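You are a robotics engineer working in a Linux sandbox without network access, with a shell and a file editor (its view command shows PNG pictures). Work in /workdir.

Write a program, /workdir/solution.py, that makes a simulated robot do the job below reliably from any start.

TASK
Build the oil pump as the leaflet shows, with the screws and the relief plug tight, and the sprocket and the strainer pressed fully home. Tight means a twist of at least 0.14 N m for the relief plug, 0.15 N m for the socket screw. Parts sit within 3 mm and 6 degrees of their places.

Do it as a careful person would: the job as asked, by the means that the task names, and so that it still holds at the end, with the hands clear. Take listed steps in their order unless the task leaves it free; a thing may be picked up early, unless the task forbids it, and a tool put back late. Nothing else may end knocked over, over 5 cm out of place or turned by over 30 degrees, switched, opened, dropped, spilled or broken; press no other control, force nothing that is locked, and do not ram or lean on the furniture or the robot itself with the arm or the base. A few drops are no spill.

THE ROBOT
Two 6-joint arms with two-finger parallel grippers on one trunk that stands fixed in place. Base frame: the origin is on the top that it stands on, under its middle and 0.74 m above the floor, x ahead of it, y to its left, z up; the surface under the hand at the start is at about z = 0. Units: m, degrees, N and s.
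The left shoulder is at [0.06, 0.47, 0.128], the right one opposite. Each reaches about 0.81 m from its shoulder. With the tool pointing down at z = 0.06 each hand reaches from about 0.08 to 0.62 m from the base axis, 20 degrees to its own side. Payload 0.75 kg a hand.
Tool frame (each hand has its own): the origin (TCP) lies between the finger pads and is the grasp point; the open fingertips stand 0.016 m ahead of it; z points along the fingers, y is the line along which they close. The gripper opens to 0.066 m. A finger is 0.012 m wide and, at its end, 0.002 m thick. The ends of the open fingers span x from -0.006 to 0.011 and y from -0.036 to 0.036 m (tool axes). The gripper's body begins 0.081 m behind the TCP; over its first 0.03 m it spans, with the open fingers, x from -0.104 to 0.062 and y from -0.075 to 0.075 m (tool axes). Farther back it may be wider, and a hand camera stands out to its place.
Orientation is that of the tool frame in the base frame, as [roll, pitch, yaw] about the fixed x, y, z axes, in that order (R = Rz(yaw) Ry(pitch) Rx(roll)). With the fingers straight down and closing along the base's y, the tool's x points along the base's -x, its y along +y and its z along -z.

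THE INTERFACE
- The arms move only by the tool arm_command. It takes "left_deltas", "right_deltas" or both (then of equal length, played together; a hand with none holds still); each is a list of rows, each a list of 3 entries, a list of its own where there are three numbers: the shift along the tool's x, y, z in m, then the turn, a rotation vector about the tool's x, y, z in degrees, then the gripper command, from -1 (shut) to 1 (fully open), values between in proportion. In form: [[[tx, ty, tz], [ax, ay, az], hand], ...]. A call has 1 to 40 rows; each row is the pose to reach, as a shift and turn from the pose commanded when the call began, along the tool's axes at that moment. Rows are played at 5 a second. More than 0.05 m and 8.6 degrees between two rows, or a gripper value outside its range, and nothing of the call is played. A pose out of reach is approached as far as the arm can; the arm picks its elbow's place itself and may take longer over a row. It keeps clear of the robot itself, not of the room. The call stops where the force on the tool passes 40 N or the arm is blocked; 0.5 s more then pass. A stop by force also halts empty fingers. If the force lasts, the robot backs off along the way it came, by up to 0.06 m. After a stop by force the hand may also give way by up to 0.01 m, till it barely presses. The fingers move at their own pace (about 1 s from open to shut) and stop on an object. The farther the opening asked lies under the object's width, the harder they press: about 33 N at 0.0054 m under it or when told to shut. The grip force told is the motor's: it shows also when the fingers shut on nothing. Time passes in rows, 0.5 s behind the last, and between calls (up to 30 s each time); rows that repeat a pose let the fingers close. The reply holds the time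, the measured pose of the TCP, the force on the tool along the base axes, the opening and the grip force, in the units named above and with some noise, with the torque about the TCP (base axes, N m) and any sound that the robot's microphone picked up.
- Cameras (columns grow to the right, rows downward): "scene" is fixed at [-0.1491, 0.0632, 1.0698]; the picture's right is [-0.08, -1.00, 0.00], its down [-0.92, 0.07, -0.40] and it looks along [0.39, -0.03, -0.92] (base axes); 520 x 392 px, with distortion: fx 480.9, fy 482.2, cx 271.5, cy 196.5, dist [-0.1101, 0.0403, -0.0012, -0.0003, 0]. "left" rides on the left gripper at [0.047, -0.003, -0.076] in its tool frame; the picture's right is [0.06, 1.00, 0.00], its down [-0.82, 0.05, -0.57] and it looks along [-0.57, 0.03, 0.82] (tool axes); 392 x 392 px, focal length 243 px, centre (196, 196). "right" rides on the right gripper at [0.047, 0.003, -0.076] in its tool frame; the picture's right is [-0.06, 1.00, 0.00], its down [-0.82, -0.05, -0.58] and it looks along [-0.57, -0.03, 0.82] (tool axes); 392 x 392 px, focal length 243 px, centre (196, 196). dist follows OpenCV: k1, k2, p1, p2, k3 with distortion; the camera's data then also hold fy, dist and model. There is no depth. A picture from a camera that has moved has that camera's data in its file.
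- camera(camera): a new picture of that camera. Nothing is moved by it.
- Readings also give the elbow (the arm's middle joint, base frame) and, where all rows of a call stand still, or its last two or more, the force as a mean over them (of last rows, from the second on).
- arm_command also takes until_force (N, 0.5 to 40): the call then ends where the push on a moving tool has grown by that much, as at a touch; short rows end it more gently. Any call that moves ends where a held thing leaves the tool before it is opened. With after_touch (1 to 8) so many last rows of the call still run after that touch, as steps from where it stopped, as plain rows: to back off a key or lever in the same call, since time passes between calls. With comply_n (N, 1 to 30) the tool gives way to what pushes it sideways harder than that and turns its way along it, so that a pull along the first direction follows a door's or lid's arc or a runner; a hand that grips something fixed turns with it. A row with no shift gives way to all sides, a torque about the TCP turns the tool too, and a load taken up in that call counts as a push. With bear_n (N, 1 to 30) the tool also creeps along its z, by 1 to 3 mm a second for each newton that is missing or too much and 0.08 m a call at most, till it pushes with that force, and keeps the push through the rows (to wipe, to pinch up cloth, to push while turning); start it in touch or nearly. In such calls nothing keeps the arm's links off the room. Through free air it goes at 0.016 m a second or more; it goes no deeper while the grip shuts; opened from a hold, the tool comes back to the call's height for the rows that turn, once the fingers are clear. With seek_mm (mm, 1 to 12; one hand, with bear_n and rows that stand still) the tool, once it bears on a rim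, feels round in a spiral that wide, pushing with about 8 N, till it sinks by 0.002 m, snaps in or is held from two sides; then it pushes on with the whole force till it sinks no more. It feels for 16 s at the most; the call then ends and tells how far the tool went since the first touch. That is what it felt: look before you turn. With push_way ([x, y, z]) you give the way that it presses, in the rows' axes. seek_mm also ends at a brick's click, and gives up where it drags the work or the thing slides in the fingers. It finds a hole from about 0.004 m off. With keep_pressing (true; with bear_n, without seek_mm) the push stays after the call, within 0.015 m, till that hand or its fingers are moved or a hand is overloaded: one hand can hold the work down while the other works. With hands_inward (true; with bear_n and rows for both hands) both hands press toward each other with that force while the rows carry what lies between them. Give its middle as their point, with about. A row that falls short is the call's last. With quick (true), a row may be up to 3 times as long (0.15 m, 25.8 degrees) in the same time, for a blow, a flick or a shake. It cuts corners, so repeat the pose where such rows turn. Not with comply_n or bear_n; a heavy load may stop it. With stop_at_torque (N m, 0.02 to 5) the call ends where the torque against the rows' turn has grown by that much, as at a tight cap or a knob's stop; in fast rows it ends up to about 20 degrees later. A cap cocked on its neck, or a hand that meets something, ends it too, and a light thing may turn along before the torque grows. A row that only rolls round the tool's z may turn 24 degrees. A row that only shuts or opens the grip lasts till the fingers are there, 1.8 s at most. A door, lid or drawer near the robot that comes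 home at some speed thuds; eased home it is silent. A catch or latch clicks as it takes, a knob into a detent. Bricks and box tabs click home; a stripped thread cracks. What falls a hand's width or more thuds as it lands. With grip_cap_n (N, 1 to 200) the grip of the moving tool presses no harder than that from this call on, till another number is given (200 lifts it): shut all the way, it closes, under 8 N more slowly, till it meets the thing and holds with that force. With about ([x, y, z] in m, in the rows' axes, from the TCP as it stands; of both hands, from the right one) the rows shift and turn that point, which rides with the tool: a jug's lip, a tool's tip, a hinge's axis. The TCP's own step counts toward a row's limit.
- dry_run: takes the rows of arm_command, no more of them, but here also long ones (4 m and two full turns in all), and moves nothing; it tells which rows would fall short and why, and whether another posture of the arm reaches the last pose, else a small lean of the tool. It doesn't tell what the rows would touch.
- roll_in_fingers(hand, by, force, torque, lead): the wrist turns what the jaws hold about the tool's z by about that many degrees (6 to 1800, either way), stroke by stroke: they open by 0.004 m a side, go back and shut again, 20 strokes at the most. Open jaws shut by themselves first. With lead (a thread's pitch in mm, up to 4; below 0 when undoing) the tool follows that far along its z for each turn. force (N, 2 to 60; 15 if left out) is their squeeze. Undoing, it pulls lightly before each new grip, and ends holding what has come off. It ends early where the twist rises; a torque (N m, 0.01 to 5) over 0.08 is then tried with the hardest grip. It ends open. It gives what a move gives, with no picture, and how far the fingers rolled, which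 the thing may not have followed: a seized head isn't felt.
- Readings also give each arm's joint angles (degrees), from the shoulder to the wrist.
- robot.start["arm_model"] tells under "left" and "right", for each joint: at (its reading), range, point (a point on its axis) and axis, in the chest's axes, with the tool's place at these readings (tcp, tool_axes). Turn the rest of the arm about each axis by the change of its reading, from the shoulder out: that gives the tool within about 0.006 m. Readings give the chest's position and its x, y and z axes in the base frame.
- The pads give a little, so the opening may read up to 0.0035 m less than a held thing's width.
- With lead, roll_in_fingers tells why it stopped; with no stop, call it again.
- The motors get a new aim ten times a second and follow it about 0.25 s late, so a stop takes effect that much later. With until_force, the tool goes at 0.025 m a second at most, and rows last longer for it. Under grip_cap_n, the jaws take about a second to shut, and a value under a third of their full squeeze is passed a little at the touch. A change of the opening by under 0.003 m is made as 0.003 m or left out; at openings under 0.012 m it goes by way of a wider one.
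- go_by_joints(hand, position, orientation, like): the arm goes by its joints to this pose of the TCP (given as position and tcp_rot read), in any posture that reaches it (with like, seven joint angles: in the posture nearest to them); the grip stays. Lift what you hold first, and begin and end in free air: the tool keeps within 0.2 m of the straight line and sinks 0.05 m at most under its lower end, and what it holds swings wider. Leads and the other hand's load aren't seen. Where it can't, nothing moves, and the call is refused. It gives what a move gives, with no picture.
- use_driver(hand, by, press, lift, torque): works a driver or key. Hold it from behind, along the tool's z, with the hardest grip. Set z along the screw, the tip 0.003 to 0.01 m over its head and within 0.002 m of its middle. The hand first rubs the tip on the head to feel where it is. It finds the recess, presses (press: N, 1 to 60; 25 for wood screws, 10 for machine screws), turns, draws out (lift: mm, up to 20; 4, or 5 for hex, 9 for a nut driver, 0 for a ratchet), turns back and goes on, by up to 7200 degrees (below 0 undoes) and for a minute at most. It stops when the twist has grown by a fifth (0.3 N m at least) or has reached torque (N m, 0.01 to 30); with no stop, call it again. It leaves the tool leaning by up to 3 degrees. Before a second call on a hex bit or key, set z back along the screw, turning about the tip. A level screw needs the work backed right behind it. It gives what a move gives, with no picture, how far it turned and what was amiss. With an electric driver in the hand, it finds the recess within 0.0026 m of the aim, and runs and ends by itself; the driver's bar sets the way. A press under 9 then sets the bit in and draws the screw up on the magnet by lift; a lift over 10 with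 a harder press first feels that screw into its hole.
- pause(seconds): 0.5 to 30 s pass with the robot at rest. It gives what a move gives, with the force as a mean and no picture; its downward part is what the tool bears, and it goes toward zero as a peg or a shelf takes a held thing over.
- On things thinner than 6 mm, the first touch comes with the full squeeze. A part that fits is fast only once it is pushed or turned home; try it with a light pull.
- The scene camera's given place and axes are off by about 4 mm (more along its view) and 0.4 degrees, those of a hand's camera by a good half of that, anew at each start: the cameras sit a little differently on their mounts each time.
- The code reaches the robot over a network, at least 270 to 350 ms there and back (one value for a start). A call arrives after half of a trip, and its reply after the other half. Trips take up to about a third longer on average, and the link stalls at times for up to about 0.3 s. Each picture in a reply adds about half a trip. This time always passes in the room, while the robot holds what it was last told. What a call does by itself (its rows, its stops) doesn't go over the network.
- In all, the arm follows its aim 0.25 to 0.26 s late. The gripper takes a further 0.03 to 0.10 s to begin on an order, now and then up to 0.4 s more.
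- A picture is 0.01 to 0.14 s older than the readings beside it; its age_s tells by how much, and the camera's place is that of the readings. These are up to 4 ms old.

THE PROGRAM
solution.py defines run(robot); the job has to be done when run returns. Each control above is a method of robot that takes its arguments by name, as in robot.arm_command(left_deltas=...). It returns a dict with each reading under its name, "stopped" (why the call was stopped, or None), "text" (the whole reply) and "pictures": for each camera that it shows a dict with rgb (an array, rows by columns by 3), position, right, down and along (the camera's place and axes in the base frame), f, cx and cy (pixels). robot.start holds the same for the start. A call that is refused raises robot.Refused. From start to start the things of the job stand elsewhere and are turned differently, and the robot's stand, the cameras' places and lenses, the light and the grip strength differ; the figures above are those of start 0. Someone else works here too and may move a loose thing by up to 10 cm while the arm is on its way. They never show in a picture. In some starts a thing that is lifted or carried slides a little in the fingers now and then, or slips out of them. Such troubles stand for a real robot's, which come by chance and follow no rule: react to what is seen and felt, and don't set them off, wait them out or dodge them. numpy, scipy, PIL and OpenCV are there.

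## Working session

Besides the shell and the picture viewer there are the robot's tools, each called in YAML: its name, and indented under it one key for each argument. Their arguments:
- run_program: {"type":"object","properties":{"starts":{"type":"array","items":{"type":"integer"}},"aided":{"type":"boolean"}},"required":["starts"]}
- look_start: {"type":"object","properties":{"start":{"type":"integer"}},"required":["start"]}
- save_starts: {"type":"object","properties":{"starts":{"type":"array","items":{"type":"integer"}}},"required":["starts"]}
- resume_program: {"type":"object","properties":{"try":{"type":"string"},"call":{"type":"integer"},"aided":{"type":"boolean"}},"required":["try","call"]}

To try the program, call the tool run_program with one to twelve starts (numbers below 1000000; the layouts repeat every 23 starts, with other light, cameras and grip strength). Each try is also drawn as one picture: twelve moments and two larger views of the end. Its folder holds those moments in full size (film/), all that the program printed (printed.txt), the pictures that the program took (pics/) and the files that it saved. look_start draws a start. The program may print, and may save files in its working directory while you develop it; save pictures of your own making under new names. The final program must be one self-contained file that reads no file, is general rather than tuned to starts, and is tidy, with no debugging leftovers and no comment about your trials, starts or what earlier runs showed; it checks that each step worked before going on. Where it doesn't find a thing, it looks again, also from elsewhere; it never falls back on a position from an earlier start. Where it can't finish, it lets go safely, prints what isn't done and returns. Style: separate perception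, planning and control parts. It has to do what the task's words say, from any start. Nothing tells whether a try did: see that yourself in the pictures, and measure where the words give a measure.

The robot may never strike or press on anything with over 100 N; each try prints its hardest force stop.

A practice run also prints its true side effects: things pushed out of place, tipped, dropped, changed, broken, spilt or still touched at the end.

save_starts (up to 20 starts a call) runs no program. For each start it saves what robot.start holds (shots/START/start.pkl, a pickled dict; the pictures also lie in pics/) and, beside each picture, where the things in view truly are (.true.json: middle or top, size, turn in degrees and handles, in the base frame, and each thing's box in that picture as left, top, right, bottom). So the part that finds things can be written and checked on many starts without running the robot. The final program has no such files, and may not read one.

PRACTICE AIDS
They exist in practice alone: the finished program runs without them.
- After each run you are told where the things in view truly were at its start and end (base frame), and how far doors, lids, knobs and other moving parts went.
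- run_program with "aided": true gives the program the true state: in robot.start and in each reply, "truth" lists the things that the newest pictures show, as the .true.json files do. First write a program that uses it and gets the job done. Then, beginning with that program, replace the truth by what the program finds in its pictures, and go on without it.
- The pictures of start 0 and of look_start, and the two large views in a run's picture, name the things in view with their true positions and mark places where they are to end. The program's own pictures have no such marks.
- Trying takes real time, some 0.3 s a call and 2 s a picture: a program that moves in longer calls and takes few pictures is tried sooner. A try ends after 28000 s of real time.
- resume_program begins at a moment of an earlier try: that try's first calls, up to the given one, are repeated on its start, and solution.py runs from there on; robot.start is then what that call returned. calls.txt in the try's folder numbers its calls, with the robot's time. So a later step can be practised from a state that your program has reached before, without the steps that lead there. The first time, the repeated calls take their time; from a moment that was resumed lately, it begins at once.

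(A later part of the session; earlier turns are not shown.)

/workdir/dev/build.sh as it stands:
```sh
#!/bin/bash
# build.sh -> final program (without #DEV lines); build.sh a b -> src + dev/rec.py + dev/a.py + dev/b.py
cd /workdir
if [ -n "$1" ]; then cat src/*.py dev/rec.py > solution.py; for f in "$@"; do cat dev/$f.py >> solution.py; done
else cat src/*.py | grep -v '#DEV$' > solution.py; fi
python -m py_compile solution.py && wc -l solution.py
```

```bash
cd /workdir && cat src/90_job.py
```

```text
# ---------------------------------------------------------------------------------------------------------
# The job
# ---------------------------------------------------------------------------------------------------------

class Job:
    TRIES = 6

    def __init__(self, robot):
        self.robot, self.bench = robot, Bench(None)
        self.overview = Overview(robot, self.bench)
        self.hands = [Hand(robot, side, self.bench) for side in ("left", "right")]
        self.bench.trunk = Thing("robot", trunk_shape([hand.arm.chain.points[1] for hand in self.hands]))
        self.active, self.retrying = None, False

    def steps(self):
        """The steps in the leaflet's order: (what it does, how, with what)."""
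        steps = [("find the things on the bench", self.survey)]
        steps += [(f"find the {hand.side} hand's place", self.get_bearings, hand) for hand in self.hands]
        for _, alike in itertools.groupby(self.bench.parts, lambda part: part.lead):
            alike = list(alike)
            steps += [(f"fit the {part.name}", self.fit, part) for part in alike]
            steps += [(f"tighten the {part.name}", self.tighten, part) for part in alike if part.lead]
        return steps

    def do(self):
        """Does the steps; gives those that are not done."""
        steps = self.steps()
        while steps and self.persist(*steps[0][1:]):
            dev_step(self, steps[0][0], len(self.steps()) - len(steps))  #DEV
            steps.pop(0)
        self.persist(self.clear_hands)
        return [step[0] for step in steps]

    def persist(self, step, *things):
        """Tries a step till it works, each time from the state that the last try has left."""
        for attempt in range(self.TRIES):
            self.retrying = attempt > 0
            try:
                if attempt and self.active:
                    self.active.back_off()
                if self.active and self.active.held and (attempt > 1 or self.active.plan.turn is None):
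                    self.active.put_down()
                step(*things)
                return True
            except (Trouble, self.robot.Refused) as trouble:
                print(f"trouble: {trouble}")
                dev_trouble(self, trouble)  #DEV
        return False

    def rest_pose(self, hand):
        return hand.planner.beside_shoulder(215, -20, 240)

    def use(self, hand):
        """Gives the bench to one hand."""
        if self.active not in (None, hand):
            self.active.travel(self.rest_pose(self.active))
        self.active = hand

    def clear_hands(self):
        if self.active:
            self.active.back_off()
            if self.active.held:
                self.active.put_down()
        self.use(None)

    def survey(self):
        """Finds the things on the bench with the fixed camera, moving the arms out of its view."""
        for hand in self.hands:
            hand.arm.relax()
        for radius, bearing in ((215, -20), (340, 0), (215, -20)):
            for hand in self.hands:
                hand.arm.follow([hand.arm.chain.reach(hand.planner.beside_shoulder(radius, bearing, 240))])
            self.overview.shoot()
            if bearing < 0 and (share := self.overview.find_fixtures()) > 0.5:
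                break
        if share < 0.3:
            raise Trouble("the pump body, a tray or the leaflet doesn't show")
        for part in self.bench.loose():
            part.pose = next((T for share, T in self.overview.places_of(part) if share > 0.45), None)
        dev_survey(self)  #DEV

    def get_bearings(self, hand):
        """Lets a hand find its camera's place on it, its own place over the bench, and its tray."""
        arm, bench, inward = hand.arm, self.bench, -np.sign(hand.arm.chain.points[1][1])
        self.use(hand)
        for ahead in (175, 150, 200):
            arm.follow([arm.chain.reach(pose((ahead, -300 * inward, 200), pointing_down(0, -20)))])
            if hand.eye.learn_mount(25) and hand.eye.learn_mount(66):
                break
        else:
            raise Trouble(f"the {hand.side} hand's camera doesn't show its fingers")
        body, tray, fixes = apply(bench.body.pose, (0, 0, 40)), bench.trays[hand.side], 0
        for yaw, distance in ((50, 270), (95, 200), (20, 240), (70, 220)):
            if fixes < 2 and hand.go_to_see(body, distance, yaw * inward):
                fixes += hand.look()[1] is not None
        if fixes < 2:
            raise Trouble(f"the {hand.side} hand's camera doesn't show the pump body")
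        for yaw, distance in ((10, 260), (50, 230), (30, 280), (75, 250)):
            if fixes < 4 and hand.go_to_see((body + tray.pose[:3, 3]) / 2, distance, yaw * inward):
                fit = hand.look(tray)[1]
                if fit and fit.share(tray) > 0.4:
                    tray.pose, tray.information = fit.pose_of(tray), np.linalg.inv(fit.covariance_of(tray))
                    fixes += 1
        if fixes < 3:
            raise Trouble(f"the {hand.side} hand's camera doesn't show its tray")
        tray.information = None
        bench.seat_parts()
        dev_survey(self)  #DEV

    def places_to_look(self, part):
        """Where it was and round that, where the fixed camera suspects it, and all over the bench, hidden places first."""
        if part.pose is not None:
            last = part.pose[:3, 3] * (1, 1, 0)
            yield from [last] + [last + 110 * heading(angle) for angle in range(45, 360, 90) if part.where == LOST]
        if not part.seat:
            self.use(None)
            self.overview.shoot(afresh=True)
            yield from [T[:3, 3] for share, T in self.overview.places_of(part)[:3] if share > 0.28]
        grid = [np.array([x, y, 0.0]) for x in (70, 220, 380) for y in range(-380, 501, 145)]
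        yield from sorted(grid, key=lambda point: -self.overview.darkness(point))

    def find(self, part):
        for place in self.places_to_look(part):
            hand = self.hands[int(place[1] < self.bench.body.pose[1, 3] - 80)]
            if np.linalg.norm(hand.planner.outward_to(place)) < 110:
                continue
            self.use(hand)
            try:
                if part.where == LOST:
                    if hand.hunt(part, place):
                        return
                elif hand.go_to_see(place, 200, hand.planner.bearing_of(place)) and hand.scan(part, place, 160):
                    return
            except Trouble as trouble:
                print(f"trouble: {trouble}")
                dev_trouble(self, trouble)  #DEV
                hand.back_off()
        if part.where == LOOSE and part.pose is not None:
            part.where = LOST
        raise Trouble(f"the {part.name} is nowhere to be seen")

    def plan(self, part):
        """The best plan for a part, and the hand for it."""
        for way in (Planner.fitting, Planner.rescue)[int(tilt_of(part.pose) > 3):]:
            plans = [way(hand.planner, part) for hand in self.hands]
            if np.isfinite(min(plans).cost):
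                return min(plans), self.hands[plans.index(min(plans))]
        part.where, part.pose = (LOST, part.pose) if part.seat or part.where == ASTRAY else (LOOSE, None)
        raise Trouble(f"the {part.name} can't be taken")

    def fetch(self, part):
        """Takes a part with the hand that fits it best; one that lies badly is first set down better."""
        missing = part.pose is None
        for _ in range(6):
            if missing or part.where == LOST:
                self.find(part)
            plan, hand = self.plan(part)
            log(part.name, hand.side, "cost", plan.cost, "tool", to_angles((part.pose @ plan.hold)[:3, :3]), "turn", plan.turn, "tilt", plan.tilt)  #DEV
            self.use(hand)
            try:
                missing = not hand.pick(part, plan)
            except Trouble:
                part.failed_holds.append((hand.side, plan.hold))
                if part.where == ASTRAY or (part.where == SEATED and len(part.failed_holds) > 1):
                    part.where = LOST
                raise
            if hand.held and plan.turn is not None:
                return
            if hand.held:
                hand.put_down()
        raise Trouble(f"the {part.name} can't be taken")

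    def fit(self, part):
        """Puts a part in its place and makes sure that it is home."""
        if part.where not in (HELD, PLACED):
            self.fetch(part)
        if part.where == HELD:
            self.active.insert()
        rise = self.active.measure(part)
        if part.snaps and self.active.arm.has_heard("snap"):
            return
        if rise is None and not (part.lead or part.sinks):
            rise = self.active.measure_from_round_about(part)
        if not (self.check_thread(part, rise) if part.lead else part.sinks or rise is not None):
            part.where = LOST
            raise Trouble(f"the {part.name} isn't in its place")
        if part.push or (not part.lead and rise is not None and abs(rise) >= 2.5):
            self.press_home(part, rise)

    def check_thread(self, part, rise):
        """Rights a threaded part till it shows upright in its place; tells whether it is there at all."""
        felt = []
        while (rise is None or part.pose[2, 3] + rise > part.let_go + 3) and len(felt) < (4 if any(felt) else 2):
            self.use(self.hands[0])
            felt.append(Turner(self.active, part, 15).straighten(crosswise=len(felt) % 2))
            rise = self.active.measure(part)
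        if rise is not None and rise > 3:
            part.pose = shifted(part.pose, UP * rise)
        return rise is not None or any(felt)

    def press_home(self, part, rise):
        self.use(self.hands[0])
        left = self.active.press_home(part, rise)
        log("OVER", part.name, left)  #DEV
        if left < -3 and not part.sinks:
            part.where = LOST
            raise Trouble(f"the {part.name} isn't in its place")
        if left > part.leeway and not self.active.arm.has_heard("snap"):
            if left > (12 if part.push else 4):
                part.where = STUCK
                part.pose = shifted(part.pose, UP * (part.pressed_at[1] + left - part.height - part.home))
            raise Trouble(f"the {part.name} stays {left:.1f} mm over its place")

    def tighten(self, part):
        self.use(self.hands[0])
        if self.retrying:
            Turner(self.active, part).hover()
            self.check_thread(part, self.active.measure(part))
        twist = Turner(self.active, part).run()
        log("TWIST", part.name, twist)  #DEV
        if twist < part.tight + 0.045:
            raise Trouble(f"the {part.name} has borne only {twist:.2f} N m")
        print(f"The {part.name} is tightened with {twist:.2f} N m.")


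def run(robot):
    left = Job(robot).do()
    print("Not done: " + "; ".join(left) if left else "The oil pump is built.")
```

```bash
cd /workdir && cat src/80_hand.py
```

```text
# ---------------------------------------------------------------------------------------------------------
# Control: what one hand can do
# ---------------------------------------------------------------------------------------------------------

class Hand:
    """One arm with its camera, and the part that it holds."""

    def __init__(self, robot, side, bench):
        self.arm, self.bench, self.side = Arm(robot, side), bench, side
        self.eye, self.planner = Eye(robot, self.arm), Planner(self.arm, bench)
        self.held = self.grasp = self.plan = None

    def look(self, *loose, without=None):
        """Finds where the hand truly is, and where the given things are."""
        self.check_hold()
        view, bench = self.eye.shoot(), self.bench
        things = [t for t in bench.landmarks() if t not in loose and t is not without] + list(loose)
        blockers = [bench.key] + [p for p in bench.standing() if p not in things]
        if self.held:
            blockers.append(Thing("held", self.held.shape, self.arm.tool() @ self.grasp))
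        before = self.arm.tool()  #DEV
        fit = self.eye.fix(view, things, loose, blockers)
        dev_look(self, fit, before, things, loose)  #DEV
        return view, fit

    def grips(self, width):
        return abs(self.arm.opening - width) < 4

    def check_hold(self):
        if self.held and not self.grips(self.plan.width):
            raise Trouble(f"the {self.held.name} has slipped out of the fingers")

    def travel(self, goal, opening=None):
        if opening:
            self.arm.asked_opening = min(opening, Arm.FULL_OPENING)
        load = apply(self.grasp, self.held.shape.corners()[::3]) if self.held else np.zeros((0, 3))
        self.arm.follow(*self.planner.route(goal, load))

    def go_to_see(self, point, distance, yaw):
        """Brings the camera before a point; tells whether there is a way to."""
        viewpoint = self.planner.view(point, self.eye.mount, distance, yaw)
        if viewpoint is not None:
            self.travel(viewpoint, Arm.FULL_OPENING)
        return viewpoint is not None

    def rise(self, height, stride=12.0, free=True):
        self.arm.move(shifted(self.arm.tool(), UP * height), stride, free)

    def back_off(self):
        """Gets clear after a trouble, and notes a part that is gone from the fingers."""
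        arm, part = self.arm, self.held
        arm.relax()
        if not (part and self.grips(self.plan.width)) and arm.asked_opening == 0:
            arm.grip(arm.opening + 8)
        tool = arm.tool()
        way_up = [joints for z, joints in self.planner.column(tool, arm.joints) if z < min(tool[2, 3] + 90, 200)]
        if part and arm.asked_opening:
            self.lose()
        if way_up[1:]:
            arm.follow(way_up[1:], stride=8.0, free=False)

    def lose(self):
        """Notes where a part that has left the fingers is to be expected."""
        part, bench = self.held, self.bench
        self.let_go(LOST)
        foot = apply(inverse(bench.place_of(part, part.mouths[0])), part.pose[:3, 3])
        if np.hypot(*foot[:2]) < (6 if part.lead else 2) and foot[2] < 0:
            self.note_placed(part)
        else:
            part.pose = flat_pose(*apply(part.pose, part.middle)[:2])

    # Finding parts

    def scan(self, part, around, reach):
        """Looks for an upright part near a place, and notes the others that show; tells whether it is there."""
        view, bench = self.look()[0], self.bench
        camera, area = self.eye.camera()[0], around[:2] + np.outer((-1, 1), (reach, reach))
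        seen = False
        for other in bench.loose():
            found = spot(view, camera, other.shape, area, other.symmetry, bench.fixtures(), 3)
            dev_scan(other, found, other is part)  #DEV
            if found and found[0][0] > (0.45 if other is part else 0.65):
                other.pose = nearest_look_alike(found[0][1], other.pose, other.symmetry)
                seen |= other is part
        return seen

    def sight(self, search, point, distance, turns):
        for turn in turns:
            if self.go_to_see(point, distance, self.planner.bearing_of(point) + turn):
                search.add(self.look()[0], self.eye.camera()[0])
        return len(search.plain_views)

    def hunt(self, part, around):
        """Looks round a place for a part that may lie any way, then closely at what may be it; tells whether it is."""
        search, before = Search(self.bench, part), part.pose
        rough = search.poses_near(around, 150, 2.2) if self.sight(search, around, 230, (0,)) else []
        middles = np.array([apply(T, part.middle) for score, T in rough if score > 0.4]).reshape(-1, 3)
        for index in best_apart(middles, -np.arange(len(middles)), 25, 2):
            search, part.pose = Search(self.bench, part), rough[index][1]
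            if self.sight(search, middles[index], 150, (-50, 50, 0)) > 1:
                score, T = search.poses_near(middles[index], 24, 1.5, leaning=True)[0]
                dev_hunt(self, part, search, rough[index], score, T)  #DEV
                if score > 0.55:
                    part.pose, part.where = search.right_way_round(T), ASTRAY
                    return True
        part.pose = before
        return False

    def refine(self, part):
        """Looks again at an upright part that is about to be taken; tells whether it is still there."""
        part.information = information_of([4, 4, 0.2, 0.1, 0.1, 3])
        fit = self.look(part)[1]
        if fit and fit.share(part) > 0.4:
            part.pose = fit.pose_of(part)
        return fit and fit.share(part) > 0.4

    # Taking parts and putting them down

    @staticmethod
    def overhang(T, part, tool):
        """How far a part at this pose reaches up over the fingertips."""
        return apply(T, part.shape.corners())[:, 2].max() - apply(tool, FINGERTIP)[2]

    def pick(self, part, plan):
        """Takes a part as planned; gives False if it isn't where it was."""
        arm, planned, hold = self.arm, part.pose, plan.hold
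        over = self.overhang(part.pose, part, part.pose @ hold)
        self.travel(shifted(part.pose @ hold, UP * (over + 40)), plan.width + plan.spare)
        fixes = []
        if part.where != LOOSE:
            fixes.append(self.look()[1])
        elif not self.scan(part, part.pose[:3, 3], 110) or np.abs(difference(part.pose, planned)).max() > 12:
            return False
        arm.move(shifted(part.pose @ hold, UP * (over + 4)))
        if part.where not in (LOOSE, ASTRAY) or tilt_of(part.pose) > 3:
            fixes.append(self.look()[1])
        elif not self.refine(part) and part.where == LOOSE:
            return False
        if part.where == SEATED and not any(fixes):
            raise Trouble(f"the tray of the {part.name} doesn't show")
        if arm.line_up(shifted(part.pose @ hold, UP * over), FINGERTIP, (1, 7), 2.0, 2.0) > 4:
            raise Trouble(f"the fingers don't get over the {part.name}")
        arm.move(shifted(part.pose @ hold, UP * 0.3), 6.0, free=part.where != ASTRAY)
        if arm.line_up(part.pose @ hold, FINGERTIP, (-0.7, 0.9 if plan.turn is not None else 2.5), 0.7, 1.0, 5) > 3:
            raise Trouble(f"the fingers don't get round the {part.name}")
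        self.close_on(part, plan)
        return True

    def close_on(self, part, plan):
        """Shuts the fingers on a part and lifts it clear."""
        arm = self.arm
        before = inverse(arm.tool()) @ part.pose  #DEV
        arm.grip(0, grip_cap_n=part.squeeze)
        log("  gripped", part.name, arm.opening, "moved", difference(inverse(arm.tool()) @ part.pose, before))  #DEV
        if not self.grips(plan.width):
            raise Trouble(f"the fingers have missed the {part.name}")
        self.grasp = inverse(arm.tool()) @ part.pose
        self.grasp[1, 3] -= apply(self.grasp, apply(plan.hold, FINGERTIP))[1]
        depth = part.mouths[0] - part.pose[2, 3] if part.where == STUCK else 0
        self.held, self.plan, part.where = part, plan, HELD
        arm.relax()
        self.expect_new_load()
        self.rise(16 + max(depth - 10, 0), 5.0, free=False)
        self.rise(25)
        dev_lifted(self)  #DEV

    def expect_new_load(self):
        self.arm.friction.expect_change(0.1)
        self.arm.calibration.expect_change()

    def let_go(self, where):
        part, self.held = self.held, None
        part.pose, part.where = self.arm.tool() @ self.grasp, where
        self.expect_new_load()

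    def release(self, where, spare):
        """Opens the fingers and rises clear of the part."""
        part = self.held
        self.check_hold()
        self.let_go(where)
        self.arm.grip(self.arm.opening + spare)
        self.rise(self.overhang(part.pose, part, self.arm.tool()) + 30, 8.0)

    def put_down(self):
        """Sets the held part down on a free spot of the bench."""
        part, arm, tilt = self.held, self.arm, self.plan.tilt
        cost, tool = self.planner.free_spot(part, self.grasp, self.plan.width, tilt)
        if not np.isfinite(cost):
            raise Trouble(f"there is no room to put the {part.name} down")
        self.travel(shifted(tool, UP * 25))
        self.look()
        arm.move(shifted(tool, UP * 7), 6.0)
        arm.line_up(tool, FINGERTIP, (5, 9), 2.0, 2.0, 3)
        arm.press_on(shifted(tool, -2 * UP), 1, apply(self.grasp, part.middle))
        dev_down(self, tool)  #DEV
        arm.ease()
        self.release(LOST if part.seat or tilt % 180 else LOOSE, SPARE_OPENING)
        part.pose = flat_pose(*apply(part.pose, part.middle)[:2], 0, yaw_of(part.pose))

    # Fitting a held part

    def check_grasp(self, view, large_only=False):
        """Refines the part's place in the fingers; a large part shows also whether it has slid down in them."""
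        part, options = self.held, []
        to_hold = lever(self.grasp[:3, :3] @ part.hold)
        information = to_hold.T @ information_of([0.6, 0.15, 0.4, 0.5, 0.7, 3.0 if part.period else 0.3]) @ to_hold
        for slide in (0, 2.5, 5, 7.5):
            thing = Thing(part.name, part.shape, self.grasp @ pose(-slide * UP))
            thing.information = information
            fit = Fit(view, self.eye.mount, [thing], None, [thing]).run((5, 4, 3, 2, 2) if slide else (8, 6, 4, 3, 2, 2))
            if not slide or fit.count() > 45:
                options.append((fit.count() - (6 + 2 * slide if slide else 0), fit, thing))
        _, fit, thing = max(options, key=lambda option: option[0])
        dev_grasp(self, fit, thing)  #DEV
        if fit.share() > 0.45 and fit.count() > (45 if large_only else 12):
            self.grasp = fit.pose_of(thing)

    def depth_under(self, height):
        return height - apply(inverse(self.bench.body.pose), (self.arm.tool() @ self.grasp)[:3, 3])[2]

    def tool_for(self, height):
        return self.bench.place_of(self.held, height, self.plan.turn) @ inverse(self.grasp)

    def insert(self):
        """Carries the held part to its place, brings it in and lets go."""
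        part = self.held
        self.arm.sounds.clear()
        self.travel(self.tool_for(part.mouths[0] + 25))
        self.check_grasp(self.look()[0])
        for mouth in part.mouths:
            self.enter(mouth)
        self.lower()
        self.release(PLACED, 7)
        self.note_placed(part)

    def note_placed(self, part):
        turn = self.bench.turn_of(part.pose)
        part.pose, part.where = self.bench.place_of(part, part.let_go if part.lead else part.home, turn), PLACED

    def enter(self, mouth):
        """Brings the part's foot in at a mouth: past the chamfer if that is the shaft's, just onto it if a thread's."""
        arm, part = self.arm, self.held
        depth = 4.2 if mouth == SHAFT_TOP else 2.2
        for attempt in range(4):
            if mouth == part.mouths[0] or attempt:
                arm.move(self.tool_for(mouth + 3), 6.0, free=not attempt)
            else:
                arm.sink(self.tool_for(mouth + 3))
            view = self.look()[0]
            if mouth == part.mouths[0]:
                self.check_grasp(view, large_only=True)  # the hole's rim would pass for the foot of a small part
            if self.depth_under(mouth) < -12:
                break
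            foot = apply(self.grasp, (*part.hold[:2], 0))
            for _ in range(3):
                if arm.line_up(self.tool_for(mouth), foot, (1.2, 4), 0.35, 0.5 if part.period else 3.0) < 1.1:
                    break
            at_thread = mouth - part.let_go < depth
            arm.dip(foot, (3.0 if at_thread else max(5.5, depth + 2.5)) - self.depth_under(mouth))
            dev_depth(self, "dipped", mouth)  #DEV
            if at_thread:
                return
            if abs(self.depth_under(mouth) - 0.3) > 0.9 and self.depth_under(mouth) < depth:
                arm.dip(foot, max(7.0, depth + 4) - self.depth_under(mouth))
                dev_depth(self, "dipped again", mouth)  #DEV
            if self.depth_under(mouth) >= depth:
                return
            arm.bear(6, seek=3)
            dev_depth(self, "sought", mouth)  #DEV
            aside = (apply(arm.tool(), foot) - apply(self.tool_for(mouth), foot))[:2]
            if self.depth_under(mouth) >= 4.2 and np.hypot(*aside) < 5.5:
                return
            if part.hold[2] > part.width:  # a slender part may have swung in the fingers and is to be taken afresh
                self.plan = replace(self.plan, turn=None)
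                break
        raise Trouble(f"the {part.name} doesn't go in")

    def lower(self):
        """Takes a part that has entered down to where it is let go; a thread is set on with a light push."""
        arm, part = self.arm, self.held
        target, foot = self.tool_for(part.let_go), self.grasp[:3, 3]
        arm.sink(target)
        dev_depth(self, "lowered", part.let_go)  #DEV
        for force in (4, 8, 13, 18, 22) if part.push else (4, 8):
            if -self.depth_under(part.let_go) < (0.3 if part.push or part.lead else 1.5) or arm.has_heard("snap"):
                break
            arm.press_on(target, force, foot)
            dev_depth(self, f"pressed {force}", part.let_go)  #DEV
        arm.ease()
        if self.depth_under(part.mouths[-1] - 3 if part.push else part.let_go + 7.5) < 0:
            raise Trouble(f"the {part.name} sticks")

    # Checking a part in its place

    def measure(self, part):
        """How much higher than expected a part shows in its place, or None if it doesn't show; notes its turn."""
        view, bench, fits = self.look(without=part)[0], self.bench, []
        camera, others = self.eye.camera()[0], [t for t in bench.landmarks() if t is not part]
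        for rise in np.arange(0, part.mouths[0] + 3 - part.pose[2, 3], 4):
            thing = Thing(part.name, part.shape, shifted(part.pose, UP * rise), (0.3, 0.3, 2.0, 0.3, 0.3, 4.0))
            fit = Fit(view, camera, [thing], None, [thing], others).run((5, 3, 2, 2))
            fits.append((fit.count() / max(fit.expected[part.name], 25), fit.pose_of(thing)))
        share, seen = max(fits, key=lambda item: item[0])
        log("  measured", part.name, [(round(s, 2), round(float(T[2, 3] - part.pose[2, 3]), 1)) for s, T in fits][:8], truth_of(part, seen))  #DEV
        if share < 0.45:
            return None
        part.pose = flat_pose(*part.pose[:3, 3], yaw_of(seen))
        return seen[2, 3] - part.pose[2, 3]

    def measure_from_round_about(self, part):
        """Measures a part from other sides, till it shows."""
        point = apply(part.pose, UP * part.height)
        for turn in (0, 60, -60):
            if self.go_to_see(point, 140, self.planner.bearing_of(point) + turn):
                if (rise := self.measure(part)) is not None:
                    return rise
        return None

    def press_home(self, part, rise):
        """Presses a part that stands too high by about the rise; gives how far above their end the fingertips stay."""
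        arm, (opening, height) = self.arm, part.pressed_at
        point = apply(self.bench.place_of(part, height, self.bench.turn_of(part.pose)), (*part.hold[:2], 0))
        tool = self.planner.upright_over(point, opening, part)
        rise = max(part.home + part.height + rise - height, 0)
        self.travel(shifted(tool, UP * (rise + 30)))
        arm.grip(opening, grip_cap_n=200)
        self.look(without=part)
        arm.move(shifted(tool, UP * (rise + 8)), 6.0)
        arm.line_up(shifted(tool, UP * rise), FINGERTIP, (5, 9), 0.6, 3.0, 5)
        arm.sounds.clear()
        for force in (6, 14, 22, 27, 31, 35) if part.push else (5,):
            arm.press_on(tool, force, FINGERTIP)
            log("  tips", force, difference(arm.tool(), tool), "F", arm.force, arm.has_heard("snap"))  #DEV
            left = arm.tool()[2, 3] - tool[2, 3]
            if arm.has_heard("snap") or left < (part.leeway if force >= part.push else -3):
                break
        arm.ease()
        arm.move(shifted(tool, UP * (rise + 30)), 8.0)
        return left


class Turner:
    """Runs a threaded part down and tightens it with the fingers of one hand."""

    def __init__(self, hand, part, spare=4.5):
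        self.hand, self.arm, self.bench, self.part = hand, hand.arm, hand.bench, part
        self.opening = part.width * (1.16 if part.grasp_period else 1) + spare
        self.first, self.room = hand.planner.stroke(part, self.grip_point(part.home), self.opening)

    def grip_point(self, height):
        return self.bench.place_of(self.part, max(height, self.part.home) + self.part.turned_at)[:3, 3]

    def stroke(self):
        """The tool's pose at the start of a stroke, with the fingers on flats if there are any, and its angle."""
        part, period = self.part, self.part.grasp_period
        start = pose(self.grip_point(part.pose[2, 3] - 0.5) + FINGERTIP, self.first[:3, :3])
        if not period:
            return start, self.room
        ahead = (yaw_of(start @ pose(R=pointing_down(0))) + 90 - yaw_of(part.pose) + 5) % period - 5
        return start @ flat_pose(0, 0, 0, ahead), (self.room - ahead) // period * period

    def come_down(self, start, over=13.0):
        """Goes up clear of the head, turns back there, and comes down round it."""
        hand, arm = self.hand, self.arm
        arm.grip(self.opening)
        if arm.tool()[2, 3] < start[2, 3] + over - 3:
            hand.rise(start[2, 3] + over + 1 - arm.tool()[2, 3], 6.0, free=False)
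        arm.follow([hand.planner.joints_at(shifted(start, UP * over))])
        hand.look()
        arm.move(start, 6.0)

    def take_head(self, start, afresh):
        for _ in range(3):
            if afresh:
                self.come_down(start)
            if self.arm.line_up(start, FINGERTIP, (-0.5, 0.5), 0.7, 3.0, 5) < 2:
                self.arm.grip(0, grip_cap_n=200)
                if self.hand.grips(self.part.width):
                    return
            afresh = True
        raise Trouble(f"the fingers don't get hold of the {self.part.name}")

    def hover(self):
        self.hand.travel(shifted(self.stroke()[0], UP * 45), self.opening)

    def straighten(self, crosswise):
        """Pinches the head and rocks it under a light push, so that a part that leans finds its thread.

        Tells whether the head is there.
        """
        hand, arm, part, pivot = self.hand, self.arm, self.part, pose(FINGERTIP + 11 * UP)
        turn, rise = min((part.grasp_period or 90) * crosswise, self.room), UP * (part.let_go - part.pose[2, 3])
        tool = shifted(self.stroke()[0] @ flat_pose(0, 0, 0, turn), rise - 5 * UP)
        self.hover()
        self.come_down(tool, 19)
        arm.grip(0, grip_cap_n=15)
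        if there := hand.grips(part.width):
            part.pose = shifted(part.pose, rise)
            with contextlib.suppress(Trouble):  # a head that is held by its edge may leave the fingers
                for lean in (0, 7, 15, 5, -5, -15, -6, 0):
                    arm.press(shifted(tool @ pivot @ pose(R=rotation((0, lean, 0))) @ inverse(pivot), -UP), 2, FINGERTIP)
                    log("  rocked", lean, arm.opening, truth_of(part, part.pose))  #DEV
                arm.ease()
        arm.grip(self.opening)
        hand.rise(45)
        return there

    def wind_up(self, room):
        """Turns on in small steps till the part is well over tight; gives the twist that it has borne."""
        arm, twists, best, gripped = self.arm, [0.0], 0.0, self.arm.tool()
        for _ in range(int(min(room, 70) / 4.5)):
            walked = np.linalg.norm(difference(arm.tool(), gripped)[:2])
            if best > self.part.tight + 0.1 or walked > 4 or not arm.roll(4.5):
                break
            twists.append(arm.twist)
            best = max(best, np.mean(twists[-2:]))
        log("     wound", np.array(twists[1:]), "open", arm.opening, "walked", (inverse(arm.tool()) @ gripped)[:3, 3])  #DEV
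        arm.relax()
        return best

    def run(self):
        """Gives the twist that the part is tightened with."""
        hand, arm, part, twists = self.hand, self.arm, self.part, [0.0]
        self.hover()
        hand.look()
        seated, afresh = part.pose[2, 3] <= part.home, True
        for _ in range(int(360 * ((part.pose[2, 3] - part.home) / part.lead + 3) / max(self.room - 60, 60)) + 6):
            start, span = self.stroke()
            self.take_head(start @ flat_pose(-2 * (seated and not part.grasp_period), 0), afresh)
            before = arm.joints @ arm.chain.clockwise
            if seated:
                twists.append(self.wind_up(span))
                seated, afresh = max(twists) > 0.12, True
            else:
                seated = afresh = not arm.roll(span, stop_at_torque=0.1)
            turned = arm.joints @ arm.chain.clockwise - before
            height = max(part.pose[2, 3] - turned / 360 * part.lead, part.home)
            part.pose = self.bench.place_of(part, height, self.bench.turn_of(part.pose) - turned)
            log("  stroke", turned, "open", arm.opening, "twist", arm.twist, "z", height)  #DEV
            arm.grip(self.opening)
            if max(twists) > part.tight + 0.1 - 0.012 * np.sum(np.array(twists) > 0.12) or len(twists) > 6:
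                break
            if not afresh:
                arm.roll(-turned)
                log("  back", arm.twist)  #DEV
        hand.rise(45)
        return max(twists)
```

```bash
cd /workdir && cat src/67_eye.py src/56_search.py; cat dev/e1.py dev/ok.py
```

```text
class Eye:
    """The camera of one hand: finds its own place on the hand, the hand's place in the room, and things."""

    def __init__(self, robot, arm):
        self.robot, self.arm = robot, arm
        self.told_mount = inverse(arm.read) @ View(robot.start["pictures"][arm.side]).told_pose
        self.mount, self.mount_information = self.told_mount, information_of([2.5] * 3 + [0.25] * 3)

    def shoot(self):
        """A new picture, with the fingers masked."""
        view = View(self.robot.camera(camera=self.arm.side)["pictures"][self.arm.side])
        view.free = 1 - view.silhouette(fingers_shape(self.arm.opening), inverse(self.mount), 3)
        return view

    def camera(self):
        """The camera's believed pose and the covariance of that."""
        tool, covariance = self.arm.calibration.predict(self.arm.joints)
        to_camera = lever(tool[:3, :3] @ self.mount[:3, 3])
        return tool @ self.mount, to_camera @ covariance @ to_camera.T

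    def learn_mount(self, opening):
        """Finds the camera's place from the outline of the empty fingers; tells whether that showed well."""
        self.arm.grip(opening)
        view = self.shoot()
        view.free[:] = 1
        fingers = Thing("fingers", finger_edges(self.arm.opening))
        starts = (shifted(self.mount, shift) for shift in itertools.product((0, -4, 4), repeat=3))
        fits = (Fit(view, self.mount, [fingers], self.mount_information).run((16, 10, 6, 4, 3, 2, 2), T) for T in starts)
        fit = max(fits, key=Fit.count)
        if fit.share() > 0.7:
            self.mount, self.mount_information = fit.camera, np.linalg.inv(fit.covariance[:6, :6])
        return fit.share() > 0.7

    def fix(self, view, things, moving=(), blockers=()):
        """Refines the camera's pose on things whose place is known; gives the fit, or None if they don't show."""
        camera, covariance = self.camera()
        spread = np.sqrt(np.diag(covariance))
        doubt = spread[3:].max() + spread[:3].max() / 3
        starts = [camera] + (likely_turns(view, camera, things, min(3 * doubt, 8), 3) if doubt > 1 else [])
        reaches = (9, 6, 4, 3, 2, 2) if doubt > 0.4 else (5, 3, 2, 2)
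        fits = [Fit(view, camera, things, np.linalg.inv(covariance), moving, blockers).run(reaches, c) for c in starts]
        fit = max(fits, key=Fit.count)
        if fit.share() < 0.45 or fit.count() < 30:
            return None
        tool = fit.camera @ inverse(self.mount)
        to_tool = lever(tool[:3, 3] - fit.camera[:3, 3])
        self.arm.calibration.learn(self.arm.joints, tool, to_tool @ fit.covariance[-7:-1, -7:-1] @ to_tool.T)
        return fit


def strangeness(view, camera, things):
    """A view that is bright where the colour is not that of the bench, the plate or the tray that should show there."""
    known, grounds = view.free == 0, []
    for thing in things:
        in_camera, plain = inverse(camera) @ thing.pose, thing.shape.plain
        known |= view.silhouette(thing.shape, in_camera, 1, slice(plain, None)) > 0
        grounds.append(view.silhouette(thing.shape, in_camera, 0, slice(plain)) > 0)
    red, green, blue = np.moveaxis(np.log(view.smooth + 12), 2, 0)
    colour, least = np.dstack([red - green, blue - green, green]), np.full(known.shape, 9.0)
    for ground in grounds + [~np.any(grounds, axis=0)]:
        if (ground & ~known).sum() > 50:
            usual = np.median(colour[ground & ~known], axis=0)
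            like = np.float32(ground & ~known & (np.linalg.norm((colour - usual) * (1, 1, 0.25), axis=2) < 0.2))
            sums = cv2.GaussianBlur(np.dstack([colour * like[..., None], like]), (0, 0), 20) + 0.02 * np.r_[usual, 1]
            off = colour - sums[..., :3] / sums[..., 3:]
            strange = np.linalg.norm(off[..., :2], axis=2) / (0.1 + 0.35 * np.linalg.norm(usual[:2]))
            strange += np.maximum(off[..., 2] - 0.1, 0) / 0.4 + np.maximum(-off[..., 2] - 0.6, 0) / 0.6
            least = np.where(cv2.dilate(np.uint8(ground), np.ones((7, 7))), np.minimum(least, strange), least)
    grain = cv2.erode(cv2.GaussianBlur(np.abs(green - cv2.GaussianBlur(green, (0, 0), 1.5)), (0, 0), 1.5), np.ones((7, 7)))
    on_bench = cv2.erode(np.uint8(~np.any(grounds, axis=0) & ~known), np.ones((7, 7)))
    least += on_bench * np.maximum(grain / np.median(grain) - 3, 0) / 3
    patches = cv2.morphologyEx(np.float32(np.clip((least - 0.35) / 0.8, 0, 1) * ~known), cv2.MORPH_OPEN, np.ones((3, 3)))
    result = copy.copy(view)
    result.rgb, result.free = np.dstack([100 * patches] * 3), np.uint8(~known)
    result.smooth = cv2.GaussianBlur(result.rgb, (0, 0), 0.8)
    return result


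class Search:
    """Finds a part that may lie any way, in one view or several: by its patch of strange colour and by its marks."""

    LEVEL, LEANING = (1.5, 1.5, 0.1, 0.05, 0.05, 3.0), (2.0, 2.0, 1.5, 4.0, 4.0, 4.0)

    def __init__(self, bench, part):
        self.part, self.patch, self.outline = part, Outline(part.shape, BRIGHT, 1), Outline(part.shape, ANY, 0)
        self.things = [t for t in bench.obstacles() if t is not part]
        self.ground = Room([bench.body, *bench.trays.values()])
        self.seat = bench.seat_of(part) if part.seat else None
        self.plain_views, self.strange_views = [], []

    def add(self, view, camera):
        self.plain_views.append((view, camera))
        self.strange_views.append((strangeness(view, camera, self.things), camera))

    def rests(self, tilts, grain):
        shape, rests = self.part.shape, []
        for tilt in tilts:
            span = 360 if tilt % 180 else self.part.symmetry
            radius = np.linalg.norm(apply(resting(shape, tilt, 0), shape.corners())[:, :2], axis=1).max()
            turns = np.linspace(0, span, int(np.radians(span) * radius / (2 * grain)) + 1, endpoint=False)
            rests += [resting(shape, tilt, turn) for turn in turns]
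        return rests

    def filled(self, shape, T):
        """How much stranger the part's patch is than what lies round it."""
        scores = []
        for view, camera in self.strange_views:
            inner, border, outer = (view.silhouette(shape, inverse(camera) @ T, margin) for margin in (0, 1, 4))
            inside, around = (view.rgb[mask * view.free > 0, 0] / 100 for mask in (inner, outer - border))
            scores.append(inside.sum() / max(len(inside), 0.6 * inner.sum(), 1) - (around.mean() if len(around) else 1))
        return np.mean(scores)

    def shown(self, shape, T, least):
        """Which share of a shape's edges shows, counted against at least so many."""
        fits = [Fit(view, camera, [Thing("sought", shape, T)], blockers=self.things).run((2,))
                for view, camera in self.plain_views]
        return np.mean([fit.count() / max(fit.expected["sought"], least) for fit in fits])

    def score(self, T, shows=None):
        """How well the part shows at this pose, or as much of it as is given."""
        marked = self.shown(self.part.shape, T, 130)
        return max(self.filled(shows or self.patch, T), marked) + 0.4 * marked + 0.2 * self.shown(self.outline, T, 30)

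    def afloat(self, T):
        """How far the part is from resting on something at this pose."""
        corners = apply(T, self.part.shape.corners())
        return max(10 * abs(self.ground.gaps(corners, np.full(len(corners), 10.0)).min()) - 1, 0)

    def fit(self, views, shape, start, spread):
        thing, to_middle = Thing("sought", shape, start), lever(start[:3, :3] @ self.part.middle)
        for reach in (6, 4, 3, 2):
            thing.information = to_middle.T @ information_of(spread) @ to_middle
            for view, camera in views:
                fit = Fit(view, camera, [thing], None, [thing], self.things).run((reach,))
                thing.pose, thing.information = fit.pose_of(thing), np.linalg.inv(fit.covariance_of(thing))
        return thing.pose

    def poses_near(self, point, reach, grain, leaning=False):
        """Where the part may be: (score, pose), best first. Leaning poses are tried if asked, and count for less."""
        places = self.ground.onto_tops(grid_over(point[:2] + np.outer((-1, 1), (reach, reach)), grain))
        places, found = places[in_sight(*self.plain_views[0], places, ())], []
        ways = [(self.strange_views, self.patch, self.part.rests), (self.plain_views, self.part.shape, (0,))]
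        for (views, shape, tilts), lift in itertools.product(ways, (0, 7) if leaning else (0,)):
            rests = self.rests(tilts, grain)
            for start in likely_poses(views, shape, places + UP * lift, rests, grain, 5) if len(places) else []:
                for spread in [self.LEVEL] * (lift == 0) + [self.LEANING] * leaning:
                    T = self.fit(views, shape, start, spread)
                    found.append((self.score(T) - 0.05 * self.afloat(T) - 0.07 * (spread is self.LEANING), T))
        if self.seat is not None and np.abs(self.seat[:2, 3] - point[:2]).max() < reach:
            found += self.poses_in_seat(leaning)
        return sorted(found, key=lambda item: -item[0])

    def poses_in_seat(self, leaning):
        """Scored poses of a part that has fallen back into its hole in the tray, where it has some play."""
        depth = TRAY_TOP - self.seat[2, 3]
        shows, pivot = self.patch.above(depth), pose(UP * depth / 2)
        found = [(self.score(self.seat @ rest, shows), self.seat @ rest) for rest in self.rests((0,), 0.6)]
        upright = max(found, key=lambda item: item[0])[1]
        for lean, way in itertools.product((7, 13) if leaning else (), range(0, 360, 30)):
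            T = upright @ pivot @ pose(R=rotation(lean * heading(way))) @ inverse(pivot)
            found.append((self.score(T, shows) - 0.1, T))
        return found

    def groove_contrast(self, T):
        """How much the groove stands out from the wall: it is bright on a part that stands, else bright or dark."""
        contrast = 0.0
        for view, camera in self.plain_views:
            eye = apply(inverse(T), camera[:3, 3])
            bearings = np.degrees(np.arctan2(eye[1], eye[0])) + np.arange(-45, 46, 9)
            wall = np.array([self.part.width / 2 * heading(bearing) + UP * self.part.groove for bearing in bearings])
            bands = (view.project(apply(inverse(camera) @ T, wall + UP * z)) for z in (-4, 0, 4))
            under, on, over = (view.colours(band).mean() for band in bands)
            contrast += on - (under + over) / 2
        return contrast if abs(T[2, 2]) > 0.7 else abs(contrast)

    def right_way_round(self, T):
        """This pose, or the one with the ends swapped if the part's groove shows better in that."""
        swapped = T @ pose(2 * self.part.middle, rotation((180, 0, 0)))
        return max((T, swapped), key=self.groove_contrast) if self.part.groove else T


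def experiment(robot): final_run(robot); log('END')
"""ok.py RUN: last true place of each part against its home, and what was heard."""
import pickle,sys,glob,re,numpy as np
HOME={'idler pin':(0,-16.1,14),'drive gear':(0,16.1,14),'idler gear':(0,-16.1,27),'relief piston':(0,-78,14),'relief spring':(0,-78,36),'relief plug':(0,-78,58),'pump cover':(0,0,52),
 'shaft seal':(0,16.1,79),'chain sprocket':(0,16.1,89),'oil strainer':(0,78,38)}
P=[(n,p) for n,p in HOME.items()]+[('dowel',(x,y,41)) for x,y in ((-31,16),(31,-16))]+[('socket screw',(x,y,42)) for x in (-29,29) for y in (-45,45)]
for f in sorted(glob.glob(f'/workdir/runs/{sys.argv[1]}*/rec.pkl')):
    st,L=pickle.load(open(f,'rb')); L=[l[2] for l in L if isinstance(l[2],dict)]
    key=next(t for r in [st]+L for t in r.get('truth',[]) if t['name']=='hex key'); o=np.array(key['centre'][:2])*1000+[-52,273]
    out=[]
    for n,p in P:
        ts=[t for r in L for t in r.get('truth',[]) if t['name']==n and np.hypot(*(np.array(t['centre'][:2])*1000-o-p[:2]))<8]
        if not ts: out.append(f'{n}:unseen'); continue
        t=ts[-1]; d=np.r_[np.array(t['centre'][:2])*1000-o-p[:2],t['foot_top_z'][0]*1000-p[2]]
        if np.abs(d).max()>1.45 or t['tilt']>2: out.append(f"{n}:{d.round()} t{t['tilt']}")
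    heard=[re.sub(r'\W+',' ',str(r['heard']))[:14] for r in L if r.get('heard')]
    print(f.split('/')[-2],'; '.join(out),'| heard',heard)
```

```bash
cd /workdir && dev/build.sh e1 && cat dev/rec.py | head -120
```

```text
2629 solution.py
# ---- development harness ----
import pickle, time, os, sys, traceback
np.set_printoptions(precision=2, suppress=True, linewidth=190)
class Recorder:
    def __init__(s, robot):
        s.robot, s.start, s.Refused, s.log = robot, robot.start, robot.Refused, []
    def __getattr__(s, name):
        def call(**kw):
            try: r = getattr(s.robot, name)(**kw)
            except s.Refused as e:
                s.log.append((name, kw, ('refused', str(e)))); log('REFUSED', name, e); raise
            s.log.append((name, kw, r)); DEV['clock'] = r.get('clock', DEV['clock']); DEV['n'] += 1; return r
        return call
    def save(s): pickle.dump((s.start, [(n, k, {a: b for a, b in r.items() if a != 'pictures' or k.get('camera') == 'scene'} if isinstance(r, dict) else r) for n, k, r in s.log]), open('rec.pkl', 'wb'))
LOG = []; DEV = dict(clock=0, n=0, rec=None)
def log(*a):
    with open('log.txt', 'a') as f: print(f"{DEV['n']:4d} {DEV['clock']:6.0f}", *[round(float(x), 2) if isinstance(x, (float, np.floating)) else x for x in a], file=f)
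def sound(r): return ' '.join(l for l in r['text'].split('\n') if not l.startswith(('left_','right_','clock','chest','left joints allow','right joints allow')))[:400]
def dev_command(arm, options):
    s = sound(arm.reply)
    if s.startswith('stops so far'): s = ''
    if s.strip() or arm.stop: log('    !', arm.side, options, arm.stop, s)
TRUE = {'cover': 'pump cover', 'sprocket': 'chain sprocket', 'strainer': 'oil strainer'}
def true_name(n): return TRUE.get(n, 'socket screw' if n.startswith('screw') else 'dowel' if n.startswith('dowel') else n)
def truth_of(part, T):
    T = DEV.get('shift', np.eye(4)) @ T
    tr = [t for t in DEV['rec'].log[-1][2].get('truth', []) if t['name'] == true_name(part.name)]
    if not tr: return ''
    h = part.shape.corners()[:, 2].max(); c = apply(T, (0, 0, h / 2))
    t = min(tr, key=lambda t: np.linalg.norm(np.array(t['centre']) * 1000 - c))
    return f"true-believed {np.array(t['centre']) * 1000 - c} yaw {t['yaw']} ({yaw_of(T):.1f}) tilt {t['tilt']} z {t['foot_top_z']}"
def dev_look(hand, fit, before, things, loose):
    a = hand.arm; held = [(hand.held.name, a.tool() @ hand.grasp)] if hand.held else []
    log(f'  look#{len(LOG)}', None if fit is None else (round(fit.share(), 2), fit.count()), difference(a.tool(), before), truth_of(hand.held, held[0][1]) if held else '')
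    for p in loose:
        if fit: log('     ', p.name, round(fit.share(p), 2), fit.matched[p.name], difference(fit.pose_of(p), p.pose), 'z', fit.pose_of(p)[2, 3], truth_of(p, fit.pose_of(p)))
    LOG.append(('look', a.side, DEV['rec'].log[-1][2], hand.eye.camera()[0], hand.eye.mount, a.opening, [(t.name, fit.pose_of(t) if fit else t.pose) for t in things], held))
def dev_grasp(hand, fit, thing):
    log(f'  grasp#{len(LOG)}', round(fit.share(), 2), fit.count(), difference(fit.pose_of(thing), thing.pose))
    LOG.append(('grasp', hand.side, DEV['rec'].log[-1][2], hand.eye.mount, hand.eye.mount, hand.arm.opening, [], [(thing.name, fit.pose_of(thing))]))
def dev_scan(p, found, sought):
    if sought or (found and found[0][0] > 0.45): log('  scan', p.name, [round(s, 2) for s, _ in found], found[0][1][:2, 3] if found else '', truth_of(p, found[0][1]) if found else '')
HUNTS = []
def dev_hunt(hand, part, search, rough, score, T):
    log('  HUNT', part.name, 'rough', rough[0], 'score', score, 'filled', search.filled(search.patch, T), 'at', apply(T, part.middle), 'tilt', tilt_of(T), truth_of(part, T))
    tr = [t for t in DEV['rec'].log[-1][2].get('truth', []) if t['name'] == true_name(part.name)]
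    HUNTS.append(dict(name=part.name, pics=[(l[2]['pictures'][hand.side], l[3], l[4], l[5]) for l in LOG[-len(search.plain_views):]], things=[(t.name, t.pose) for t in search.things], rough=rough[1], T=T, truth=tr, shift=DEV.get('shift', np.eye(4))))
    pickle.dump(HUNTS, open('hunts.pkl', 'wb'))
def dev_down(hand, tool): log('  DOWN', difference(hand.arm.tool(), tool), 'F', hand.arm.force, 'open', hand.arm.opening)
def dev_lifted(hand):
    if DEV.get('drop'): DEV.pop('drop')(hand)
def dev_step(job, name, k): job.done = k + 1; checkpoint(job, name)
def dev_trouble(job, t): log('TROUBLE', str(t)[:160], [f.name for f in traceback.extract_tb(t.__traceback__)][1:])
def dev_depth(hand, tag, h):
    log('  ' + tag, h, difference(hand.arm.tool() @ hand.grasp, hand.bench.place_of(hand.held, h, hand.plan.turn)), 'F', hand.arm.force, 'open', hand.arm.opening)
def dev_press(arm, give):
    J = arm.chain.jacobian(arm.joints); w = np.r_[np.degrees(arm.force) / 1000, arm.reply[arm.side + '_torque']]
    if 0: log('      tau', -J.T @ w, 'lag', arm.aim - arm.aim_for(arm.joints), 'give', give)
def dev_survey(job):
    tr = {t['name']: t for t in job.robot.start.get('truth', [])}; b = job.bench
    log('SURVEY', *[f"{difference(t.pose, b.body.pose)[[0, 1, 5]]}" for t in b.trays.values()], 'body', b.body.pose[:2, 3], round(yaw_of(b.body.pose), 2), [p.name for p in b.loose() if p.pose is None])
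    if 'hex key' in tr: DEV['shift'] = flat_pose(*(np.array(tr['hex key']['centre'][:2]) * 1000 + [-52, 273])) @ inverse(b.body.pose)
def _module(): sys.modules.setdefault(__name__, type(sys)(__name__)).__dict__.update({k: v for k, v in globals().items() if isinstance(v, type)})
def _robots(job, r):
    job.robot = r
    if hasattr(job, 'overview'): job.overview.robot = r
    for h in job.hands: h.arm.robot = h.eye.robot = r
def checkpoint(job, name):
    r = job.robot; _robots(job, None); _module()
    job.shift = DEV.get('shift', np.eye(4)); pickle.dump((job, DEV['n'], DEV['clock']), open(f"cp_{job.done:02d}.pkl", 'wb')); log('CHECKPOINT', job.done, name, 'call', DEV['n']); _robots(job, r)
def restore(robot, path):
    _module(); job, DEV['n'], DEV['clock'] = pickle.load(open(path, 'rb')); _robots(job, robot)
    fresh = {p.name: p for p in list_parts()}
    for p in job.bench.parts: p.__dict__.update({k: v for k, v in fresh[p.name].__dict__.items() if k not in ('pose', 'information', 'where', 'failed_holds') and (k not in p.__dict__ or k in Part.__dataclass_fields__)})
    job.bench.body.shape = body_shape(); job.bench.trays['left'].shape = tray_shape(55); job.bench.trays['right'].shape = tray_shape(56); job.bench.key.shape = key_shape(); job.bench.leaflet.shape = leaflet_shape(); job.bench.trunk.shape.plain = 0
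    for h in job.hands: h.plan = getattr(h, 'plan', None)
    job.retrying = False
    pass; DEV['shift'] = getattr(job, 'shift', np.eye(4))
    for h in job.hands: h.arm.note(robot.pause(seconds=0.5)); h.arm.relax()
    return job
final_run = run
_print = print
def print(*a, **k):
    if not str(a[0]).startswith("trouble"): _print(*a, **k)
def run(robot):
    rec = DEV['rec'] = Recorder(robot)
    try: experiment(rec)
    except Exception: print(traceback.format_exc()[-90:]); log(traceback.format_exc()[-1500:])
    finally:
        rec.save(); pickle.dump(DEV.get('lu'), open('lu.pkl', 'wb')); pickle.dump(LOG, open('log.pkl', 'wb'))
```

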